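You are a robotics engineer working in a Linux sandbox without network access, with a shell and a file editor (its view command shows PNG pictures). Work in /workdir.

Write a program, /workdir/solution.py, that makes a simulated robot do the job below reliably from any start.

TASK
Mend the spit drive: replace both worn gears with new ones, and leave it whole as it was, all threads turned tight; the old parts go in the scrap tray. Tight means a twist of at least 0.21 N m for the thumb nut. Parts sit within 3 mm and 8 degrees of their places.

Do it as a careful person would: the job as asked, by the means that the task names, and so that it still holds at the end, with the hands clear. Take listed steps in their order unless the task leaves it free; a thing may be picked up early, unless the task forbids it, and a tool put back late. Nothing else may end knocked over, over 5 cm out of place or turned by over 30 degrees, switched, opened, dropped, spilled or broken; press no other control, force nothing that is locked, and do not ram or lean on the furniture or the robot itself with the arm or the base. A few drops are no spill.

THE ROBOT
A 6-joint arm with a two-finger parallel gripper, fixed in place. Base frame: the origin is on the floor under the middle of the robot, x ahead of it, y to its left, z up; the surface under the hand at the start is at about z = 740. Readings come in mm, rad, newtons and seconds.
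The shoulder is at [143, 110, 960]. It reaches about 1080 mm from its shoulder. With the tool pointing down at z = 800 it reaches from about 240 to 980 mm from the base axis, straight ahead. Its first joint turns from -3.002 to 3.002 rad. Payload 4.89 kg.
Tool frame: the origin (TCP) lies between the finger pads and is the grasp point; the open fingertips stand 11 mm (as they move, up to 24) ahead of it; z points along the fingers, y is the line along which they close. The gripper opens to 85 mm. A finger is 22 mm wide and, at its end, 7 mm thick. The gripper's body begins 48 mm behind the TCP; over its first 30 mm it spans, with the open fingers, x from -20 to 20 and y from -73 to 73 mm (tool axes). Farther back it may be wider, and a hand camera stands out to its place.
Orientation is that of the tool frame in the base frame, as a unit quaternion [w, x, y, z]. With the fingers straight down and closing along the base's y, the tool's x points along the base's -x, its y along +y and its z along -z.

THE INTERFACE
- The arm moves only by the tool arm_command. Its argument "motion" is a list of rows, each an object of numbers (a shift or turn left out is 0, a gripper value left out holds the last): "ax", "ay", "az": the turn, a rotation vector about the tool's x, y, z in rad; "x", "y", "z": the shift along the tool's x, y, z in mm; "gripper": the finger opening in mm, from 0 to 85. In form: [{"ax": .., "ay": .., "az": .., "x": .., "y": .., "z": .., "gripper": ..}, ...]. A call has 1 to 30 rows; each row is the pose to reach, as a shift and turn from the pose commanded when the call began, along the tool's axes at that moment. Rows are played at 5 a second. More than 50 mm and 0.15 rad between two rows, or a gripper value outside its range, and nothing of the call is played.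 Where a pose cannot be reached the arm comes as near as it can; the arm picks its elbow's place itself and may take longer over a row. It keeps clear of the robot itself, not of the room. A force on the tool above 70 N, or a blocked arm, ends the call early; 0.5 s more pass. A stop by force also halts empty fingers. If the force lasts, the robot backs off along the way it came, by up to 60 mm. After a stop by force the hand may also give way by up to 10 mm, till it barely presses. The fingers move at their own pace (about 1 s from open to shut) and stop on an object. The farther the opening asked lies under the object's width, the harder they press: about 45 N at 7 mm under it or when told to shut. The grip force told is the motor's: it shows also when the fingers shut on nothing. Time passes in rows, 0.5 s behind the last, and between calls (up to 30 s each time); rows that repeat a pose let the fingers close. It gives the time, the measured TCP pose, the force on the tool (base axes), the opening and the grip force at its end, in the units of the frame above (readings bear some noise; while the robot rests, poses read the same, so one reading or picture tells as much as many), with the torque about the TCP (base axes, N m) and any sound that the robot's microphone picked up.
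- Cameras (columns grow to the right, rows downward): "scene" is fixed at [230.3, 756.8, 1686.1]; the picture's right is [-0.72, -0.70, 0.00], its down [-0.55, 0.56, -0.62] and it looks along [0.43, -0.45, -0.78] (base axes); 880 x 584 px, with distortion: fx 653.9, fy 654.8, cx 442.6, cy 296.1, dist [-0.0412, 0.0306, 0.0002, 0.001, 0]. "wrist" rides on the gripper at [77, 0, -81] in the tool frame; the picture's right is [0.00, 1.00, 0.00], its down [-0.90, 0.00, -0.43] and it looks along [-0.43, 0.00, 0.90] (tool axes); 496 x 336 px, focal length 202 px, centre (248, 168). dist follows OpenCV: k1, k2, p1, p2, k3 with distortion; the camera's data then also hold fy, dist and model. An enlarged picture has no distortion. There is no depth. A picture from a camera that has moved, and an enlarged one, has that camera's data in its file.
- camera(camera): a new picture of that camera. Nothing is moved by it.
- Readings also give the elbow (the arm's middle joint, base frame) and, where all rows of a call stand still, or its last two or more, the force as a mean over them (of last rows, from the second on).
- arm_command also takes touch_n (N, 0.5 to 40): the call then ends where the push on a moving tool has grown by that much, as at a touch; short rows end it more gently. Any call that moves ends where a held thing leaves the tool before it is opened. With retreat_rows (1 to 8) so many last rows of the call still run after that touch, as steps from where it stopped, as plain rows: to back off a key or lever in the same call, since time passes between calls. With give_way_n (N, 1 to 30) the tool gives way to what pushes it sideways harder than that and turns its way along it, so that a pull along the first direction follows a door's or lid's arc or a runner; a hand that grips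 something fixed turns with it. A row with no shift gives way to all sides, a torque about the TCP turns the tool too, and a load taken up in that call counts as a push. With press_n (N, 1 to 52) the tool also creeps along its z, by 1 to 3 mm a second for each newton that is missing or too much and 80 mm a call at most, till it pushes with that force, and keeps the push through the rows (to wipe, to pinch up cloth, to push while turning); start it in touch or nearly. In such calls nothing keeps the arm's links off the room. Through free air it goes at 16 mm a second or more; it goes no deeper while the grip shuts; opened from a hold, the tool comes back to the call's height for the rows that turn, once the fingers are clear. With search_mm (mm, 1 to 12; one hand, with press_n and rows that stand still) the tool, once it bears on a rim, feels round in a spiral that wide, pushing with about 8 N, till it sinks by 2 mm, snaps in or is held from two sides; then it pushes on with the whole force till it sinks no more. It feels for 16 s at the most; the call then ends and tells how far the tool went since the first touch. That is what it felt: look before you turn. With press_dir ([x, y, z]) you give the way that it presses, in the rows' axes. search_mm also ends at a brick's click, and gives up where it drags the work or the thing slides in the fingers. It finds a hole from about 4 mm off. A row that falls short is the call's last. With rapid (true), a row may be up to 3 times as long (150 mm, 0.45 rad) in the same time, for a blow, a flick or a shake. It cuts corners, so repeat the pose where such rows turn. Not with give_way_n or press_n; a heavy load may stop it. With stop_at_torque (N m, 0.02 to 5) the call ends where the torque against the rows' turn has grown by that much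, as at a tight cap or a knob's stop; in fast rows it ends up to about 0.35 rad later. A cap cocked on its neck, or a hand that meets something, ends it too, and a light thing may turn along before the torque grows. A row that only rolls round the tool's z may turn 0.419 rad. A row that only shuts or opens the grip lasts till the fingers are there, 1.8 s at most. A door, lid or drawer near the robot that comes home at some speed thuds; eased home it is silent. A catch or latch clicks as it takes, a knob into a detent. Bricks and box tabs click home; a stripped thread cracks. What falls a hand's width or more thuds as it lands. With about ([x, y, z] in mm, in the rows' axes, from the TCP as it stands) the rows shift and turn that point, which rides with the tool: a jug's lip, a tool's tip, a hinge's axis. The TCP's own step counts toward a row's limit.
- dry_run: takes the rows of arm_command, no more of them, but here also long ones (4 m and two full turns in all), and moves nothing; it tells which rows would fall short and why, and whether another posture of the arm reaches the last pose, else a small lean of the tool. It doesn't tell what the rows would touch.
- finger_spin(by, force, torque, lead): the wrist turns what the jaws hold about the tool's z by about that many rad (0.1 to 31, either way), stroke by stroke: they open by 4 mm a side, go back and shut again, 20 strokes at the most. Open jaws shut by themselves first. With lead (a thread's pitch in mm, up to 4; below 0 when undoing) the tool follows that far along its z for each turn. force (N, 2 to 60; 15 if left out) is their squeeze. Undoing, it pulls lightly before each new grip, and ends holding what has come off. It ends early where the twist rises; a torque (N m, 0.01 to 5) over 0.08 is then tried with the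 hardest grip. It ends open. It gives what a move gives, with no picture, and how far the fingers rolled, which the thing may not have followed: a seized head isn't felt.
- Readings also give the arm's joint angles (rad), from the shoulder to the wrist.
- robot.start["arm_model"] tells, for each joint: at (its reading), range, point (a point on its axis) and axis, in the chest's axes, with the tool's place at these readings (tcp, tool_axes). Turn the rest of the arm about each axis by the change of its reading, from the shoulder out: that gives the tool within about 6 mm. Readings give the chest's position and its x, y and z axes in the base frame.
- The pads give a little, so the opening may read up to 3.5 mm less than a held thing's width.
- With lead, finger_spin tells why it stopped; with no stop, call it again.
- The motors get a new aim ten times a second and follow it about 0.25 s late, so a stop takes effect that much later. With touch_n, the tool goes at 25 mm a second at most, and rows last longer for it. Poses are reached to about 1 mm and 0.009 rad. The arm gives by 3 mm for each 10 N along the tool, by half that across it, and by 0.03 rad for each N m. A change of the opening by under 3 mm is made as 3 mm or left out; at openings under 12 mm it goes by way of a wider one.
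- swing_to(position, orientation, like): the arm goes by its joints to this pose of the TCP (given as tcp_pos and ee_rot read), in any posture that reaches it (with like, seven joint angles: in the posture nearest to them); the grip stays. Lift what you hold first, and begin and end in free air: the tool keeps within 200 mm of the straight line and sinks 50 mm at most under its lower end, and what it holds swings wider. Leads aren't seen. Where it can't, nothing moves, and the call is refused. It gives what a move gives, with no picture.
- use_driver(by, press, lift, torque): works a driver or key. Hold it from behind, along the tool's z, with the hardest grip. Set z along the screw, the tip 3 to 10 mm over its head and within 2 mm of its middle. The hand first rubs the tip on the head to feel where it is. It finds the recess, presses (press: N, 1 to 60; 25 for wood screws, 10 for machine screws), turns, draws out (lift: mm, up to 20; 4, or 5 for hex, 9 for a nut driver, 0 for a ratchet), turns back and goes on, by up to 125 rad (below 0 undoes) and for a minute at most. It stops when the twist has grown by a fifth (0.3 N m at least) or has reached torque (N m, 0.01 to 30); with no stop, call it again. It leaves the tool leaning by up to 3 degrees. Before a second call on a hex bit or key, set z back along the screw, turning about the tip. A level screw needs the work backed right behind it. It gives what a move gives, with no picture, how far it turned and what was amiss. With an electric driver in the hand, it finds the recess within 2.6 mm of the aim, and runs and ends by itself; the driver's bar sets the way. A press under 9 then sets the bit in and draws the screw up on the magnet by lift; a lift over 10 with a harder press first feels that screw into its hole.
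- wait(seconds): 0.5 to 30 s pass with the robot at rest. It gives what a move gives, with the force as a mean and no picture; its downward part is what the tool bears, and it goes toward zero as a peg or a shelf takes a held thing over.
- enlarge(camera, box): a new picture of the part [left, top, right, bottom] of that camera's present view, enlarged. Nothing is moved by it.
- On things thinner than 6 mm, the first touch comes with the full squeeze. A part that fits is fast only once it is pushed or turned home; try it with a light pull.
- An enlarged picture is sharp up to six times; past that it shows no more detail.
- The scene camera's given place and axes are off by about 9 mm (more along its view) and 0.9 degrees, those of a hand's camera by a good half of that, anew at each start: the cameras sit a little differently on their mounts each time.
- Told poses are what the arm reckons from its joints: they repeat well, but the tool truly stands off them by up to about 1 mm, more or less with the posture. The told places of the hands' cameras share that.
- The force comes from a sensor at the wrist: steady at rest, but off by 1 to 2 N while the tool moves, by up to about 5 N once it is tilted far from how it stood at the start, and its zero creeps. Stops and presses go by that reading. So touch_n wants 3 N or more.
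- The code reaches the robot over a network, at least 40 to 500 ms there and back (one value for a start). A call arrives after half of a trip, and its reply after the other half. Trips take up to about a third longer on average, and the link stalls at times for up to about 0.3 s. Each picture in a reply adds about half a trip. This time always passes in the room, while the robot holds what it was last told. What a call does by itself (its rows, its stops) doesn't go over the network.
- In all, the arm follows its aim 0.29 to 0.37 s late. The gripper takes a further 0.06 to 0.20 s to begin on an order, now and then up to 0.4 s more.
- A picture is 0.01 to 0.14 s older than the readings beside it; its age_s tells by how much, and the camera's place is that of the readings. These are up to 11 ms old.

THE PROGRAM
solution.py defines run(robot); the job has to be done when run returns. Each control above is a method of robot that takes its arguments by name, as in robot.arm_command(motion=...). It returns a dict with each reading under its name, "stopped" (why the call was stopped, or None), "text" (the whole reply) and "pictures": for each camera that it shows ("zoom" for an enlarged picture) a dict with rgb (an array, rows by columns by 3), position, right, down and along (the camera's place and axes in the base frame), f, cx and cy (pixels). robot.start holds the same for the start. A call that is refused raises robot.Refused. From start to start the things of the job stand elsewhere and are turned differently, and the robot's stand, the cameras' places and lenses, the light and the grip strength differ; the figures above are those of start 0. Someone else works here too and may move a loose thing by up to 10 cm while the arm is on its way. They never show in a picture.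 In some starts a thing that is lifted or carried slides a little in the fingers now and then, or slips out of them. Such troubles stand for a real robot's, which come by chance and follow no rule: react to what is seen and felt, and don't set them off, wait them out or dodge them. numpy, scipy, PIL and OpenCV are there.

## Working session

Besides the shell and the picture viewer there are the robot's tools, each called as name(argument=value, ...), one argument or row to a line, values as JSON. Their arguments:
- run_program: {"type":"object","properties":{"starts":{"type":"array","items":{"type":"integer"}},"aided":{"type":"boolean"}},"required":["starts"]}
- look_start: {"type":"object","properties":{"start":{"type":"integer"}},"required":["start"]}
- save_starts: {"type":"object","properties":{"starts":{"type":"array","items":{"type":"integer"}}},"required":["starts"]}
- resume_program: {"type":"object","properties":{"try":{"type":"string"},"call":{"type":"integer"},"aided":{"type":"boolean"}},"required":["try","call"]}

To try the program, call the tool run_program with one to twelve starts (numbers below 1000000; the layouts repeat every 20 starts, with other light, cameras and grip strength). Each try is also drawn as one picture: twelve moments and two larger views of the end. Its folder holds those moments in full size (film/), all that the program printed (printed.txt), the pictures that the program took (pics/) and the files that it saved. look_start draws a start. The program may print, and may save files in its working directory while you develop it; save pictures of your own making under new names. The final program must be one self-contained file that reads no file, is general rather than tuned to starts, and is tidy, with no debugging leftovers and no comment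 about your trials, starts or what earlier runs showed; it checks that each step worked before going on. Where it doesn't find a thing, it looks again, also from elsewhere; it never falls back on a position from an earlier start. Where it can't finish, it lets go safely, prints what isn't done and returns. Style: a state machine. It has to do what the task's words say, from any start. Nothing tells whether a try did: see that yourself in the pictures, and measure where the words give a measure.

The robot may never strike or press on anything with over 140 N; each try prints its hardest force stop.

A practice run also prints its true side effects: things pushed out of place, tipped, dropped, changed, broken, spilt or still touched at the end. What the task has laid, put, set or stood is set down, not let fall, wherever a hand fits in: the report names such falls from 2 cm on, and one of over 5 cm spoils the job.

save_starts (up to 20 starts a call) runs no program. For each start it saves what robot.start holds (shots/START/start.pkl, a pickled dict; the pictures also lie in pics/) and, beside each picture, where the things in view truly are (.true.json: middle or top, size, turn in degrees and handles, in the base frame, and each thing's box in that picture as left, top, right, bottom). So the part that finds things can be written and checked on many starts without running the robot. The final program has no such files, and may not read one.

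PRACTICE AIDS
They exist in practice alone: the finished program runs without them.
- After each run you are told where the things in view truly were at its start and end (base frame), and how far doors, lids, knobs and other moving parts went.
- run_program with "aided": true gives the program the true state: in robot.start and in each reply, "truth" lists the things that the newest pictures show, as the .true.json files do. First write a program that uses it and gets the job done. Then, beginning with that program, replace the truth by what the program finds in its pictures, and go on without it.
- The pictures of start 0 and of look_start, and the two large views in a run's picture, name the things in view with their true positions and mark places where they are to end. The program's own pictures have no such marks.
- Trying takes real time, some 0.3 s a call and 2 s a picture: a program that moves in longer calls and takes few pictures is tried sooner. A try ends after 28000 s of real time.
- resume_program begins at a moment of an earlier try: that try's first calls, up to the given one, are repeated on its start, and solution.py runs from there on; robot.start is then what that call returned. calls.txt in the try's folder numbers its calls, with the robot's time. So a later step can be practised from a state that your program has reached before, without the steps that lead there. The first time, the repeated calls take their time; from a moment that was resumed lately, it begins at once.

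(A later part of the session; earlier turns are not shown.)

```bash
cd /workdir && cat hook.py exp2.py build.py ed.py offcal.py drops.py t7.py
```

```text
# ======================= development logging =======================
def _install():
    import time, traceback, builtins, pickle
    np.set_printoptions(precision=1, suppress=True, linewidth=200)
    G = globals()
    f = open("log.txt", "w")
    S = {"clock": 0, "truth": [], "job": None, "n": 0, "depth": 0}
    def log(*a): builtins.print("%6.1f #%d" % (S["clock"], S["n"]), *a, file=f, flush=True)
    G["log"] = log; G["_S"] = S
    def say(*a): log("PRINT", *a); builtins.print("%.0f" % S["clock"], *a)
    G["print"] = say
    def fmt(P):
        if P is None: return "None"
        j = S["job"]; L = j.drive.inverse() @ P if j and j.drive else P
        return "%s y%.1f t%.1f" % (L.p, L.yaw, L.tilt)
    G["fmt"] = fmt
    class Spy:
        def __init__(s, r): s.r = r; s.start = r.start; s.Refused = r.Refused
        def __getattr__(s, name):
            def call(**k):
                r = getattr(s.r, name)(**k); S["n"] += 1
                S["clock"] = r.get("clock", S["clock"])
                if r.get("truth"): S["truth"] = r["truth"]
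                if "tcp_pos" in r:
                    extra = [l[:110] for l in r["text"].split("\n") if not l.startswith(("clock", "tcp_pos", "ee_rot", "wrist_force", "moment", "grip_", "joint", "elbow", "chest", "mean", "stops so"))]
                    j = S["job"]; P = Pose(r["tcp_pos"], Rotation.from_quat(np.roll(r["ee_rot"], -1)).as_matrix())
                    if name != "camera":
                        log("   .", name[:6], len(k.get("motion", [])), {a: b for a, b in k.items() if a != "motion"} or "", fmt(P @ DOWN), "F", r["wrist_force"], "Mz", r["moment"][2], "w", r["grip_width"], extra or "")
                return r
            return call
    def dump(j, name):
        strip = lambda o, *ks: {k: v for k, v in vars(o).items() if k not in ks}
        flat = lambda x: {"__": type(x).__name__, **{k: flat(v) for k, v in vars(x).items() if k != "model"}} if isinstance(x, (Pose, Part)) else [flat(v) for v in x] if isinstance(x, list) else {k: flat(v) for k, v in x.items()} if isinstance(x, dict) else x
        pickle.dump(flat({"state": name, "job": strip(j, "robot", "arm", "eyes", "views", "blocked"), "arm": strip(j.arm, "robot"), "eyes": strip(j.eyes, "robot", "arm")}), open("state_%03d.pkl" % S["n"], "wb"))
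    def wrapm(cls, name, show=None):
        old = getattr(cls, name)
        def new(self, *a, **k):
            d = [x.name if isinstance(x, Part) else fmt(x) if isinstance(x, Pose) else x for x in a if not isinstance(x, (list, View, Model))]
            t = time.process_time()
            if not show: log(name.upper(), *d)
            if name.upper() in State.__members__: dump(self, name)
            r = old(self, *a, **k)
            if show: log(name.upper(), *d, "->", show(self, a, r), "cpu %.1f" % (time.process_time() - t))
            return r
        setattr(cls, name, new)
    names = {"new gear": "idler gear", "cover": "drive cover", "crank": "hand crank"}
    def true(part, P):
        c = [t for t in S["truth"] if t["name"] == names.get(part.name, part.name) and "centre" in t]
        if not c: return ""
        t = min(c, key=lambda t: np.linalg.norm(np.array(t["centre"][:2]) - P.p[:2]))
        return "| true " + fmt(at(*t["centre"][:2], t["foot_top_z"][0], t["yaw"])) + " tilt %s" % t["tilt"]
    for n in [s.name.lower() for s in State if s is not State.DONE] + "hunt park insert unscrew screw_on press_home recover turn_spit grasp".split():
        if hasattr(Job, n): wrapm(Job, n)
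    wrapm(Job, "inspect", lambda j, a, r: "%s %s %s" % (r, fmt(a[0].pose), true(a[0], a[0].pose)))
    wrapm(Job, "sight_held", lambda j, a, r: "%s rel %s %s" % (fmt(j.arm.tool @ a[0].grip), a[0].grip.p, true(a[0], j.arm.tool @ a[0].grip)))
    wrapm(Job, "meshing_phase", lambda j, a, r: r - j.drive.yaw)
    wrapm(Job, "free_spot", lambda j, a, r: fmt(r))
    wrapm(Job, "sight_leaflet", lambda j, a, r: fmt(r))
    wrapm(Job, "sight_tray", lambda j, a, r: fmt(j.tray.pose))
    wrapm(Job, "on_table", lambda j, a, r: [fmt(p) for p in r])
    wrapm(Job, "align_scene", lambda j, a, r: "drive %s %.2f table %.2f mount %s slack %s" % (j.drive.p, j.drive.yaw, j.table, j.eyes.mounts["wrist"].p, j.eyes.slack))
    olds = G["sightings"]
    def sight(view, model, around, span, *a, **k):
        r = olds(view, model, around, span, *a, **k)
        if span < 25: log("      fits", [(round(float(s.fit), 2), round(float(s.shown), 2)) for s in r])
        return r
    G["sightings"] = sight
    return Spy, S, log


def run(robot):
    import traceback, pickle
    Spy, S, log = _install()
    job = S["job"] = Job(Spy(robot))
    try:
        job.run()
        if "extra" in globals(): extra(job)
    except Exception:
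        print(traceback.format_exc()[-900:])


def _exp():
    import random
    def look(j, part, tag):
        name = {"new gear": "idler gear", "cover": "drive cover", "crank": "hand crank"}.get(part.name, part.name)
        j.held = None
        j.arm.move(j.arm.aim.at_height(max(j.arm.aim.p[2], j.table + 130)), step=15)
        j.arm.move(j.within_reach(hand_at(part.pose.at_height(j.table + 190).p, j.arm.facing)), opening=85)
        j.eyes.wrist(); j.eyes.scene()
        c = [t for t in _S["truth"] if t["name"] == name and "centre" in t and all(o is part or o.model is not part.model or np.linalg.norm(np.array(t["centre"][:2]) - o.pose.p[:2]) > 6 for o in j.parts())]
        if not c:
            log("DROP", tag, "not seen"); return
        t = min(c, key=lambda t: np.linalg.norm(np.array(t["centre"][:2]) - part.pose.p[:2]))
        log("DROP", tag, "from", fmt(part.pose), "to", fmt(at(*t["centre"])), "yaw", t["yaw"], "tilt", t["tilt"], t["foot_top_z"], "C", t["centre"])
        P = np.array(t["centre"])
        for turn in (0, 70):
            j.arm.move(j.within_reach(hand_at((*P[:2], j.table + 125), j.arm.facing + turn)), opening=85)
            j.eyes.wrist(P, 50)
        part.pose = at(*P[:2], j.table)
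    def drop(j, part, tag, lean=0):
        if lean:
            j.arm.move(hand_at(j.front((random.uniform(-100, 100), -170, 130)), j.arm.facing), hand_at(j.front((random.uniform(-100, 100), -170, random.uniform(70, 110))), j.arm.facing, lean))
        elif part in j.new:
            j.travel(hand_at(j.drive((random.uniform(-100, 100), random.uniform(-60, 20), 111)), j.arm.facing))
        else:
            j.arm.move(j.arm.aim.shifted(*j.front.R @ (0, -random.choice([0, 0, 15, 30, 45, 70]), 0)))
        part.pose = j.arm.aim @ part.grip
        j.arm.grip(part.model.width + 8)
        look(j, part, tag)
    def go(j):
        random.seed(int(abs(j.drive.p[0]) * 100))
        rows = lambda P: [dict(zip(("x", "y", "z", "ax", "ay", "az"), np.r_[(j.arm.aim.inverse() @ P).p, Rotation.from_matrix((j.arm.aim.inverse() @ P).R).as_rotvec()].tolist()))]
        for lean in (0, -16, -35, 30, 60):
            out = []
            for r in (200, 250, 300, 350, 400, 450, 500):
                P = hand_at(at(*j.arm.shoulder[:2], yaw=10)((r, 0, 770)), j.arm.facing, lean)
                t = j.robot.dry_run(motion=rows(P))
                out.append((r, "short" in t["text"]))
                if r in (200, 500) and lean == 0: log("DRY", {k: v for k, v in t.items() if k != "truth"})
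            log("DRYMAP", lean, out)
        c = j.crank
        j.locate(c); j.grasp(c); c.off = True
        j.arm.follow(j.arm.between(j.arm.aim, j.arm.aim.shifted(z=random.uniform(28, 45)), 6))
        drop(j, c, "crank")
        for k, g in enumerate(j.new):
            try:
                j.locate(g); j.fetch(g); drop(j, g, "gear%d" % k, 60 * k)
            except Setback as e:
                log("X", e); j.held = None; j.recover()
        for k, n in enumerate(j.nuts[::-1]):
            try:
                j.locate(n); n.seat = n.pose; j.unscrew(n); j.lift(n, 28); drop(j, n, "nut%d" % k, 60 * k)
            except Setback as e:
                log("X", e); j.held = None; j.recover()
        return State.DONE
    Job.pull_crank = go
_exp()
import sys,glob
src=''.join(open(f).read() for f in sorted(glob.glob('/workdir/src/[a-e]_*.py')))
open('/workdir/main.py','w').write(src)
if len(sys.argv)>1:
    extra=''.join(open(f).read() for f in sys.argv[1:] if f!='final')
    open('/workdir/solution.py','w').write(src+extra)
def sub(p,a,b,n=1):
    s=open(p).read(); assert s.count(a)>=1,(p,a); open(p,'w').write(s.replace(a,b) if n==0 else s.replace(a,b,n))
def between(p,a,b,new):
    s=open(p).read(); i=s.index(a); j=s.index(b,i); open(p,'w').write(s[:i]+new+s[j:])
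G,P,V,A,J=['/workdir/src/%s.py'%n for n in 'a_geo b_parts c_view d_arm e_job'.split()]
from rp import *
import pickle,os
def state(d,k=-1): return pickle.load(open(sorted(glob.glob(d+'/state_*.pkl'))[k],'rb'))
def P_(x): return Pose(x['p'],x['R'])
def cal(d,level=True):
    f=d+'/offcal.pkl'
    if level and os.path.exists(f):
        m,dr,wood,slack=pickle.load(open(f,'rb')); return Pose(*m),Pose(*dr),wood,slack
    st=state(d); drive=P_(st['job']['drive']); slack=st['eyes']['slack']
    pics=sorted(p[:-4] for p in glob.glob(d+'/pics/*.png'))
    ov=[p for p in pics[2:] if p.endswith('wrist')][:2]; cl=[p for p in pics if p.endswith('zoom')][:3]
    wood=wview(ov[0]).wood
    views=[W(p,85,Pose(),wood,slack) for p in cl+ov]
    m,dr=calibrate(views,drive.level() if level else drive)
    fit=[round(float(refine([v],DRIVE,dr,(1e-3,0,0,0,0,0),1).fit),2) for v in views]
    print(d[-9:],'level' if level else 'tilt %.1f'%drive.tilt,'drive',dr.p,'%.2f'%dr.yaw,'mount',m.p,np.degrees(Rotation.from_matrix(m.R).as_rotvec()),fit)
    if level: pickle.dump(((m.p,m.R),(dr.p,dr.R),wood,slack),open(f,'wb'))
    return m,dr,wood,slack
def W(path,width,mount,wood,slack):
    p=pic(path); p['position']=np.array(p['position'])+slack; tool=told_pose(p)@CAMERA_SEAT.inverse()
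    v=View(p,mount,wood,finger_solids(tool,width)); v.tool=tool; v.rgb=p['rgb']; return v
if __name__=='__main__':
    for d in sorted(glob.glob('runs/019_start*')):
        cal(d,False); cal(d)
import glob,re,os,json
def drops(run='019'):
    out=[]
    for d in sorted(glob.glob('/workdir/runs/%s_start*'%run)):
        pics=sorted(p[:-4] for p in glob.glob(d+'/pics/*.png'))
        L=[l for l in open(d+'/log.txt') if ' DROP ' in l]
        sc=[i for i,p in enumerate(pics) if p.endswith('scene') and i+2<len(pics) and pics[i-1].endswith('wrist') and pics[i+1].endswith('zoom') and pics[i+2].endswith('zoom')]
        sc=sc[-len(L):]
        for l,i in zip(L,sc):
            C=json.loads(l.split(' C ')[1]); tilt=int(re.search(r'tilt (\d+)',l).group(1))
            out.append(dict(dir=d,start=int(d.split('start')[1]),tag=l.split(' DROP ')[1].split()[0],C=C,tilt=tilt,pics=pics[i-1:i+3]))
    return out
if __name__=='__main__':
    import sys
    from mont import mont
    D=[d for d in drops() if d['tag'].startswith(sys.argv[1])]
    print([(d['start'],d['tag'],d['tilt']) for d in D])
    mont([d['pics'][int(k)]+'.png' for d in D for k in sys.argv[2]],'m.png',int(sys.argv[3]),int(sys.argv[4]))
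from offcal import *
from drops import drops
import sys,time
rng=np.random.default_rng(int(sys.argv[2]) if len(sys.argv)>2 else 0)
M={'cran':CRANK,'nut0':NUT,'nut1':NUT,'gear':NEW_GEAR}; ims=[]; keep={}
for d in drops():
    if not d['tag'].startswith(sys.argv[1]): continue
    if (d['start'],d['tag']) in [(1,'nut0'),(1,'nut1'),(16,'nut1'),(17,'nut0'),(17,'nut1'),(18,'nut1')]: continue
    m,dr,wood,slack=cal(d['dir']); model=M[d['tag'][:4]]
    vs=[W(p,85,m,wood,slack) for p in d['pics'][2:]]
    t=time.time(); pt=np.array(d['C'])+rng.uniform(-8,8,3)
    g=vs[0].search_attitudes(model,pt,25); t1=time.time()-t
    f=distinct(model,[refine(vs[:1],model,p,LOOSE,3.5) for p in g],6)
    b=fit_anyhow(vs,model,[x.pose for x in f],dr.p[2])
    print(d['start'],d['tag'],'true',d['tilt'],'| one: %.0f fit %.2f'%(f[0].pose.tilt,f[0].fit),'| two: %.0f fit %.2f w %.2f low %.1f'%(b.pose.tilt,b.fit,b.worth,model.lowest(b.pose)-dr.p[2]),'up',b.pose.R[2].round(2).tolist(),'t %.1f %.1f'%(t1,time.time()-t),flush=True)
    ims.append(draw(vs[1],model,b.pose,1)); keep[d['start'],d['tag']]=(b.pose.p,b.pose.R)
pickle.dump(keep,open('poses_%s.pkl'%sys.argv[1],'wb'))
while len(ims)%4: ims.append(ims[0]*0)
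cv2.imwrite('m.png',np.vstack([np.hstack([cv2.resize(x,(496,336)) for x in ims[i:i+4]]) for i in range(0,len(ims),4)]))
```

View /workdir/m.png

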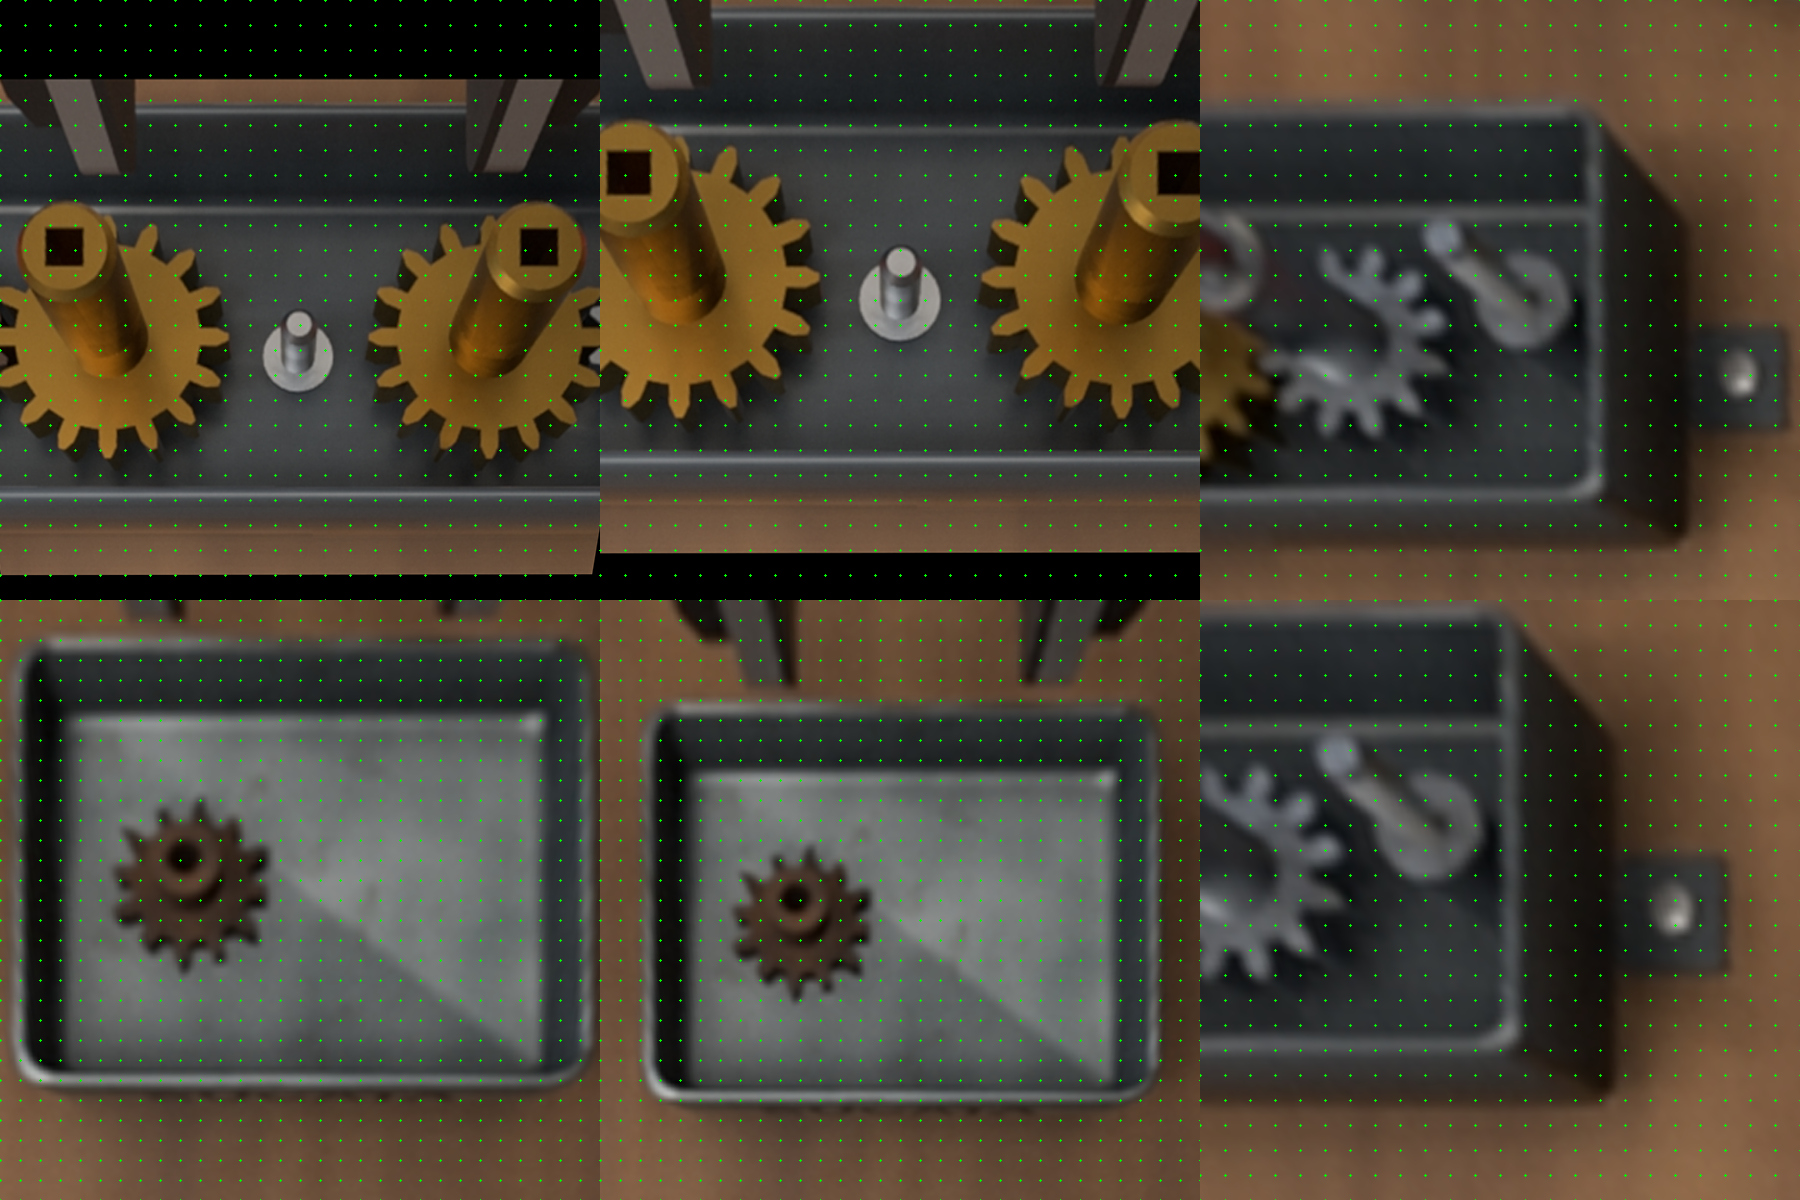

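```bash
cd /workdir && cat t8.py ortho.py | head -70; ls runs | tail -30; d=$(ls -d runs/018_start* | head -1); grep -n "INSPECT\|SIGHT_HELD\|fits\|ON_TABLE\|TAKE_STOCK\|PULL_CRANK" $d/log.txt | cut -c1-200 | head -70
```

```text
from offcal import *
from ortho import ortho
d='runs/018_start10'; m,dr,wood,slack=cal(d)
v=W(d+'/pics/146_zoom',45,m,wood,slack); v2=W(d+'/pics/143_wrist',30,m,wood,slack); v3=W(d+'/pics/144_zoom',30,m,wood,slack)
st=state(d); tray=P_(st['job']['tray']['pose']).level().at_height(dr.p[2])
ims=[ortho(v,dr@at(21,0,34),60,5),ortho(v,dr@at(21,0,8),60,5),ortho(v2,dr@at(150,0,34),60,5),ortho(v2,tray@at(0,0,4),75,4),ortho(v2,tray@at(0,0,30),75,4),ortho(v2,dr@at(150,0,8),60,5)]
cv2.imwrite('m.png',np.vstack([np.hstack(ims[:3]),np.hstack(ims[3:])]))
from main import *
import pickle
def load(f,mount=Pose(),**kw):
    p=pickle.load(open(f'/workdir/runs/{f}.pkl','rb')); v=View(p,mount,**kw); v.rgb=p['rgb']; v.p=p; return v
def ortho(v,pose,half,k):
    t=(np.arange(int(2*half*k))+0.5)/k-half
    X,Y=np.meshgrid(t,-t); P=pose(np.dstack([X,Y,0*X]))
    im=cv2.remap(v.rgb,v.project(P).astype('f4'),None,cv2.INTER_CUBIC)[...,::-1].copy()
    for g in range(-int(half)//5*5,int(half)+1,5):
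        for h in range(-int(half)//5*5,int(half)+1,5): cv2.circle(im,(int((g+half)*k),int((half-h)*k)),1,(0,255,0),-1)
    return im
def draw(v,model,pose,k=2,reach=2):
    im=cv2.resize(v.rgb[...,::-1],None,fx=k,fy=k,interpolation=cv2.INTER_CUBIC)
    E=model.seen_from(pose.inverse()(v.camera.p)); E=E[v.shows(pose(E[:,:3]))]
    pts,n,f,_=v.match(model,pose,reach)
    for u in v.project(pose(E[:,:3])): cv2.circle(im,tuple(int(x) for x in (u+.5)*k),1,(255,0,255),-1)
    for u in v.project(pose(pts)): cv2.circle(im,tuple(int(x) for x in (u+.5)*k),1,(0,255,0),-1)
    return im
def tr(v,name,near=None):
    c=[t for t in v.p['truth'] if t['name']==name and 'centre' in t]
    near=v.p['tcp'] if near is None else near
    return min(c,key=lambda t:np.linalg.norm(np.array(t['centre'][:2])-near[:2]))
016_start10
016_start11
016_start12
016_start13
016_start3
016_start7
016_start9
017_start14
017_start15
017_start16
018_start1
018_start10
018_start11
018_start12
018_start13
018_start14
018_start15
018_start2
018_start3
018_start6
018_start7
018_start9
019_start1
019_start10
019_start11
019_start16
019_start17
019_start18
019_start19
019_start9
13:  32.3 #16 TAKE_STOCK
15:  32.3 #16 ON_TABLE 3 0.5 -> ['[-187.2 -156.3   -0.4] y5.5 t0.0', '[-177.   142.6   -1.6] y-11.2 t0.1'] cpu 6.1
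16:  32.3 #16 ON_TABLE 5 0.55 -> ['[302.8 -35.5   1.9] y-0.6 t0.0'] cpu 13.8
17:  32.3 #16       fits [(0.74, 1.0)]
18:  32.3 #16       fits [(0.74, 1.0)]
19:  32.3 #16       fits [(0.65, 1.0)]
20:  32.3 #16       fits [(0.6, 0.89)]
21:  32.3 #16 PULL_CRANK
23:  64.3 #18       fits [(0.89, 0.97), (0.48, 0.97)]
24:  64.3 #18 INSPECT crank -> True [104.9  -0.7  48.8] y14.3 t2.4 | true [110.6 -24.2  48.3] y15.0 t0.4 tilt 2 cpu 0.2
39:  82.8 #28       fits [(0.89, 0.84), (0.21, 0.82)]
40:  82.8 #28 INSPECT thumb nut -> True [153.8   0.6  37. ] y0.1 t0.0 | true [153.7  -0.3  38.4] y-0.0 t0.4 tilt 0 cpu 0.1
77: 181.5 #60       fits [(0.97, 0.84), (0.13, 0.82)]
78: 181.5 #60 INSPECT thumb nut -> True [-154.3   -0.3   37. ] y0.1 t0.0 | true [-154.3   -0.2   36.7] y-0.0 t0.4 tilt 0 cpu 0.1
115: 280.4 #92       fits [(0.74, 0.94), (0.39, 0.9)]
116: 280.4 #92 INSPECT cover -> True [ 0.6 -0.1 34. ] y0.1 t0.0 | true [-0.3 -0.3 34.6] y-0.0 t0.4 tilt 0 cpu 0.1
130: 299.8 #102       fits [(0.69, 0.74), (0.09, 0.76)]
131: 299.8 #102 INSPECT worn gear -> True [20.9  0.2  8. ] y15.1 t0.0 | true [20.9 -0.4  8.7] y15.0 t0.4 tilt 0 cpu 0.2
138: 311.3 #108 ON_TABLE 4 0.5 [302.8 -35.5   1.9] y-0.6 t0.0 170 -> ['[304.8 -34.    1.9] y-0.1 t0.0'] cpu 1.3
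145: 322.0 #114 ON_TABLE 4 0.5 [304.8 -34.    1.9] y-0.1 t0.4 170 -> ['[305.1 -34.5   1.9] y-0.3 t0.4'] cpu 1.1
147: 322.0 #115       fits [(0.79, 0.78), (0.19, 0.78)]
148: 322.0 #115 INSPECT worn gear -> True [278.1 -34.1   5.7] y22.3 t0.4 | true [277.9 -34.4   6.3] y22.0 t0.4 tilt 0 cpu 0.2
151: 326.2 #117       fits [(1.0, 0.88)]
152: 326.2 #117       fits [(0.98, 0.88)]
155: 329.2 #119       fits [(0.93, 0.73), (0.13, 0.73)]
156: 329.2 #119 INSPECT new gear -> True [-177.2  141.4   -1.6] y-9.4 t0.1 | true [-177.1  140.6   -1. ] y-39.0 t0.4 tilt 0 cpu 0.2
169: 346.5 #129       fits [(0.93, 0.75), (0.24, 0.76)]
170: 346.5 #129 INSPECT new gear -> True [-300.8  -69.6   -1.4] y-8.8 t0.4 | true [-301.1  -70.4   -0.9] y-39.0 t0.4 tilt 0 cpu 0.2
178: 357.4 #135       fits [(0.88, 0.52), (0.18, 0.53)]
179: 357.4 #135 SIGHT_HELD new gear -> [20.4 -0.5 75. ] y-14.8 t0.5 rel [ 0.9 -0.1 37.1] | true [20.5 -1.1 75.7] y-45.0 t0.4 tilt 0 cpu 0.1
188: 371.6 #144       fits [(0.91, 0.76), (0.2, 0.74)]
189: 371.6 #144 INSPECT new gear 6 (10, 10, 10, 5, 5, 30) -> True [21.1  0.1  8.2] y13.5 t0.3 | true [20.9 -0.4  8.7] y-46.0 t0.4 tilt 0 cpu 0.1
192: 373.4 #146       fits [(0.71, 0.74), (0.11, 0.76)]
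193: 373.4 #146 INSPECT worn gear -> True [-62.9  -0.2   8. ] y15.0 t0.0 | true [-63.1  -0.4   8.2] y15.0 t0.4 tilt 0 cpu 0.2
200: 385.2 #152 ON_TABLE 4 0.5 [305.1 -34.5   1.9] y-0.3 t0.4 170 -> ['[304.9 -34.4   1.9] y-0.1 t0.4'] cpu 1.2
207: 395.9 #158 ON_TABLE 4 0.5 [304.9 -34.4   1.9] y-0.1 t0.4 170 -> ['[305.2 -34.5   1.9] y-0.1 t0.4'] cpu 1.4
209: 395.9 #159       fits [(0.8, 0.77), (0.18, 0.79)]
210: 395.9 #159 INSPECT worn gear -> True [332.2 -34.1   6. ] y22.5 t0.4 | true [331.9 -34.4   6.6] y23.0 t0.4 tilt 0 cpu 0.2
213: 400.8 #161       fits [(1.0, 0.88)]
214: 400.8 #161       fits [(0.99, 0.88)]
217: 404.1 #163       fits [(0.93, 0.76), (0.21, 0.77)]
218: 404.1 #163 INSPECT new gear -> True [-187.2 -156.7   -0.4] y5.6 t0.0 | true [-187.1 -157.4    0.1] y96.0 t0.4 tilt 0 cpu 0.2
226: 414.2 #169       fits [(0.81, 0.52), (0.25, 0.52)]
227: 414.2 #169 SIGHT_HELD new gear -> [-62.5  -0.9  74. ] y15.6 t0.5 rel [ 0.9 -0.1 37.3] | true [-62.5  -1.1  74.2] y106.0 t0.4 tilt 0 cpu 0.1
232: 422.4 #174       fits [(0.92, 0.74), (0.21, 0.76)]
233: 422.4 #174 INSPECT new gear 6 (10, 10, 10, 5, 5, 30) -> True [-62.9   0.2   7.8] y15.2 t0.2 | true [-63.1  -0.4   8.2] y105.0 t0.4 tilt 0 cpu 0.1
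236: 426.0 #176       fits [(0.91, 0.93), (0.36, 0.96)]
237: 426.0 #176 INSPECT cover -> True [  60.1 -169.7    1. ] y-0.0 t0.4 | true [  59.9 -170.4    1.6] y-0.0 t0.4 tilt 0 cpu 0.1
245: 435.7 #182       fits [(0.74, 0.69), (0.5, 0.68)]
246: 435.7 #182 SIGHT_HELD cover -> [-0.4 -0.7 82. ] y-0.1 t0.7 rel [ 0.5 20.9 29.9] | true [-0.5 -1.1 80.6] y-0.0 t0.4 tilt 1 cpu 0.1
251: 444.3 #187       fits [(0.76, 0.93), (0.39, 0.91)]
252: 444.3 #187 INSPECT cover 6 (10, 10, 10, 5, 5, 30) -> True [ 0.3  0.3 34.4] y-0.2 t0.3 | true [ 0.7  0.7 34.6] y-0.0 t0.4 tilt 0 cpu 0.1
255: 448.4 #189       fits [(0.95, 0.83), (0.17, 0.83)]
256: 448.4 #189 INSPECT thumb nut -> True [ 360.  -150.6    2.7] y-112.4 t0.4 | true [ 359.9 -150.4    3.2] y-22.0 t0.4 tilt 0 cpu 0.1
264: 458.6 #195       fits [(0.98, 0.7), (0.42, 0.72)]
265: 458.6 #195 SIGHT_HELD thumb nut -> [153.   -0.1  79.5] y-119.8 t0.3 rel [-0.  -0.1 27.6] | true [152.5  -0.1  79.4] y-30.0 t0.4 tilt 0 cpu 0.1
290: 491.2 #215       fits [(0.95, 0.83), (0.43, 0.83)]
291: 491.2 #215 INSPECT thumb nut -> True [139.5 -89.4   1.2] y-112.6 t0.4 | true [138.9 -89.4   1.7] y-22.0 t0.4 tilt 0 cpu 0.1
299: 500.8 #221       fits [(0.94, 0.7), (0.94, 0.7)]
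300: 500.8 #221 SIGHT_HELD thumb nut -> [153.3   0.9  80.4] y-119.6 t0.6 rel [-0.1 -0.  26.5] | true [153.5   0.9  80.4] y-30.0 t0.4 tilt 1 cpu 0.1
333: 604.1 #253       fits []
334: 604.1 #253 INSPECT thumb nut 6 (10, 10, 10, 5, 5, 30) -> False [153.8   0.6  37. ] y0.1 t0.0 | true [153.7  -0.3  38.4] y-49.0 t0.4 tilt 0 cpu 0.1
341: 608.3 #257       fits [(0.97, 0.82), (0.24, 0.82)]
342: 608.3 #257 INSPECT thumb nut -> True [153.9   0.7  37. ] y10.5 t0.1 | true [153.7  -0.3  38.4] y-49.0 t0.4 tilt 0 cpu 0.1
353: 636.0 #267       fits [(0.3, 0.84)]
354: 636.0 #267 INSPECT thumb nut 6 (10, 10, 10, 5, 5, 30) -> False [153.8   0.6  37. ] y0.1 t0.0 | true [153.7  -0.3  38.4] y-53.0 t0.4 tilt 0 cpu 0.1
361: 640.3 #271       fits [(0.95, 0.83), (0.21, 0.82)]
362: 640.3 #271 INSPECT thumb nut -> True [153.7   0.5  37. ] y7.1 t0.0 | true [153.7  -0.3  38.4] y-53.0 t0.4 tilt 0 cpu 0.1
373: 668.1 #281       fits [(0.98, 0.83), (0.23, 0.82)]
374: 668.1 #281 INSPECT thumb nut 6 (10, 10, 10, 5, 5, 30) -> True [153.9  -0.1  37.9] y1.3 t0.3 | true [153.7  -0.3  38.4] y-59.0 t0.4 tilt 0 cpu 0.1
```

```bash
cd /workdir && grep -h "DRY" runs/019_start1/log.txt | cut -c1-700; python3 -c "import cv2; print(cv2.__version__)"; cat rp.py; grep -h -A12 "left the tool" runs/01[48]_start*/log.txt | cut -c1-260 | head -60
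```

```text
  32.8 #17 DRY {'stopped': None, 'text': "would fall short: row 1 (row 1: the arm would meet the robot's body; short by 74.0 mm and 0.0 rad; another posture of the arm reaches the last pose)", 'would fall short': "row 1 (row 1: the arm would meet the robot's body; short by 74.0 mm and 0.0 rad; another posture of the arm reaches the last pose)", 'pictures': {}}
  32.8 #23 DRY {'stopped': None, 'text': 'every row is in reach', 'every row is in reach': '', 'pictures': {}}
  32.8 #23 DRYMAP 0 [(200, True), (250, True), (300, False), (350, False), (400, False), (450, False), (500, False)]
  32.8 #30 DRYMAP -16 [(200, True), (250, False), (300, False), (350, False), (400, False), (450, False), (500, False)]
  32.8 #37 DRYMAP -35 [(200, False), (250, False), (300, False), (350, False), (400, False), (450, False), (500, False)]
  32.8 #44 DRYMAP 30 [(200, True), (250, True), (300, True), (350, True), (400, False), (450, False), (500, False)]
  32.8 #51 DRYMAP 60 [(200, True), (250, True), (300, True), (350, True), (400, True), (450, True), (500, False)]
4.12.0
from main import *
import json,glob
from PIL import Image
from ortho import draw
np.set_printoptions(precision=1,suppress=True,linewidth=200)
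def pic(path):
    p=json.load(open(path+'.json')); p['rgb']=np.array(Image.open(path+'.png').convert('RGB')); return p
def wview(path,width=85,mount=Pose(),wood=None):
    p=pic(path); tool=told_pose(p)@CAMERA_SEAT.inverse()
    v=View(p,mount,wood,finger_solids(tool,width)); v.tool=tool; v.rgb=p['rgb']; return v
def sview(path,mount=Pose(),wood=None):
    p=pic(path); v=View(p,mount,wood); v.rgb=p['rgb']; return v
def pf(P): return '%s y%.1f t%.1f'%(P.p,P.yaw,P.tilt)
 t 56.7 p [677.1 473.4 848.5] e [ 0.11  0.11 -0.34] F [0.6, 0.5, 0.1] M [-0.08, 0.07, -0.01] w 0.0 24.7 stop stopped in row 2: the held thing left the tool; the commanded pose is now the measured one ['stopped in row 2: the held thing left the tool; the comman
   REL idler gear [ 3.91  0.19 96.51] -97.0 0 [673.0, 473.0, 752.0]
carry t 59.3 p [684.9 262.8 849.2] e [0.11 0.   0.11] F [0.9, 0.5, 0.2] M [-0.1, 0.15, 0.01] w 0.0 24.7 stop None []
   REL idler gear [ 11.48 210.03  97.62] -97.0 0 [673.0, 473.0, 752.0]
carry t 61.5 p [534.9 449.7 850.2] e [ 0.11 -0.   -0.23] F [0.1, 0.2, -0.2] M [-0.01, 0.01, 0.01] w 0.0 25.0 stop None []
   REL idler gear [ 5.89  6.7  98.17] -25.0 0 [529.0, 456.0, 752.0]
carry t 63.7 p [684.7 263.  850.1] e [ 0.11  0.11 -0.  ] F [-0.2, -0.1, -0.1] M [-0.01, -0.02, -0.01] w 0.0 25.2 stop None []
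   REL idler gear [ 11.08 210.02  98.12] -97.0 0 [673.0, 473.0, 752.0]
carry t 67.1 p [384.4 400.2 849.8] e [ 0.11 -0.   -0.11] F [0.5, 0.3, -0.6] M [-0.03, 0.05, 0.0] w 0.0 25.1 stop None []
   REL idler gear [-144.71   55.71   97.69] -25.0 0 [529.0, 456.0, 752.0]
 t 68.5 p [385.  400.2 789.7] e [ 0.11  0.11 -0.11] F [0.7, 0.2, 0.4] M [-0.03, 0.09, 0.02] w 0.0 24.7 stop None []
 t 71.1 p [385.4 400.3 768.2] e [ 0.11  0.11 -0.11] F [0.6, 0.7, 0.2] M [-0.1, 0.07, 0.0] w 0.0 24.3 stop None []
 t 74.5 p [384.4 399.9 880.4] e [ 0.11  0.   -0.  ] F [0.1, 0.6, 0.1] M [-0.1, 0.03, 0.01] w 30.0 0.1 stop None []
--
 324.7 #98    . arm_co 16 {'touch_n': 4} [  20.2 -129.3   52.8] y89.9 t0.8 F [-0.8, 0.5, 2.7] Mz 0.01 w 0.0 ['stopped in row 5: the held thing left the tool; the commanded pose is now the measured one']
 324.7 #98 PRINT Setback while trying to lift the cover: the held part slipped out
 324.7 #98 RECOVER
 326.4 #99    . arm_co 1  [  20.1 -129.4   52.8] y89.9 t0.6 F [0.1, 0.9, 0.8] Mz 0.01 w 30.1 
 328.9 #100    . arm_co 7  [  19.9 -128.5  132.1] y89.9 t0.6 F [0.3, 0.0, -0.1] Mz -0.01 w 30.1 
 328.9 #100 LIFT_COVER
 328.9 #100 HUNT cover
 330.5 #101    . arm_co 3  [  -1.4 -127.5  192.5] y89.9 t1.1 F [-0.1, 0.1, -0.5] Mz 0.0 w 85.2 
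 330.5 #102 ON_TABLE 3 0.5 [  -0.7 -129.9    1.9] y-0.1 t0.9 170 -> ['[  -0.5 -129.1    1.9] y-0.3 t0.9'] cpu 8.7
 363.1 #103    . arm_co 4  [  20.1 -127.9   76.8] y89.9 t1.0 F [-0.3, 0.1, 0.1] Mz 0.02 w 23.9 
 363.1 #104       fits [(0.91, 0.95), (0.36, 0.97)]
 363.1 #104 INSPECT cover -> True [  -0.5 -129.1    2.4] y-0.3 t0.9 | true [  -0.2 -129.3    3.3] y-0.0 t0.9 tilt 0 cpu 0.1
 363.1 #104 SCRAP_GEAR
--
  75.8 #22    . arm_co 8  [105.7  -1.  113.7] y104.3 t1.7 F [0.2, -0.6, 0.1] Mz 0.0 w 0.0 ['heard: pop', 'stopped in row 7: the held thing left the tool; the commanded pose is now the measured one']
  75.8 #22 PRINT Setback while trying to pull the crank: the held part slipped out
  75.8 #22 RECOVER
  77.4 #23    . arm_co 1  [105.7  -1.  113.8] y104.4 t1.7 F [0.2, -0.3, 0.0] Mz -0.01 w 30.0 
  79.0 #24    . arm_co 3  [105.4  -0.8 130.6] y104.4 t1.7 F [-0.1, -0.5, 0.1] Mz 0.0 w 30.0 
  79.0 #24 PULL_CRANK
  79.0 #24 HUNT crank
  80.6 #25    . arm_co 3  [104.1   1.2 191.1] y90.0 t0.9 F [0.0, -0.4, 0.1] Mz 0.0 w 85.2 
  80.6 #26 ON_TABLE 3 0.5 [105.4  -1.8   3.8] y14.3 t15.0 170 -> [] cpu 1.1
  86.9 #27    . arm_co 11  [-229.9 -150.2  285. ] y90.0 t0.9 F [0.4, -0.4, -0.3] Mz 0.0 w 85.2 
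  86.9 #29 ON_TABLE 3 0.5 [105.4  -1.8   3.8] y14.3 t15.0 500 -> [] cpu 17.3
 110.6 #30    . arm_co 11  [ 170.8 -150.   285.2] y90.0 t1.2 F [0.6, 0.1, 0.1] Mz 0.01 w 85.2 
 110.6 #32 ON_TABLE 3 0.5 [105.4  -1.8   3.8] y14.3 t15.0 500 -> [] cpu 13.1
```

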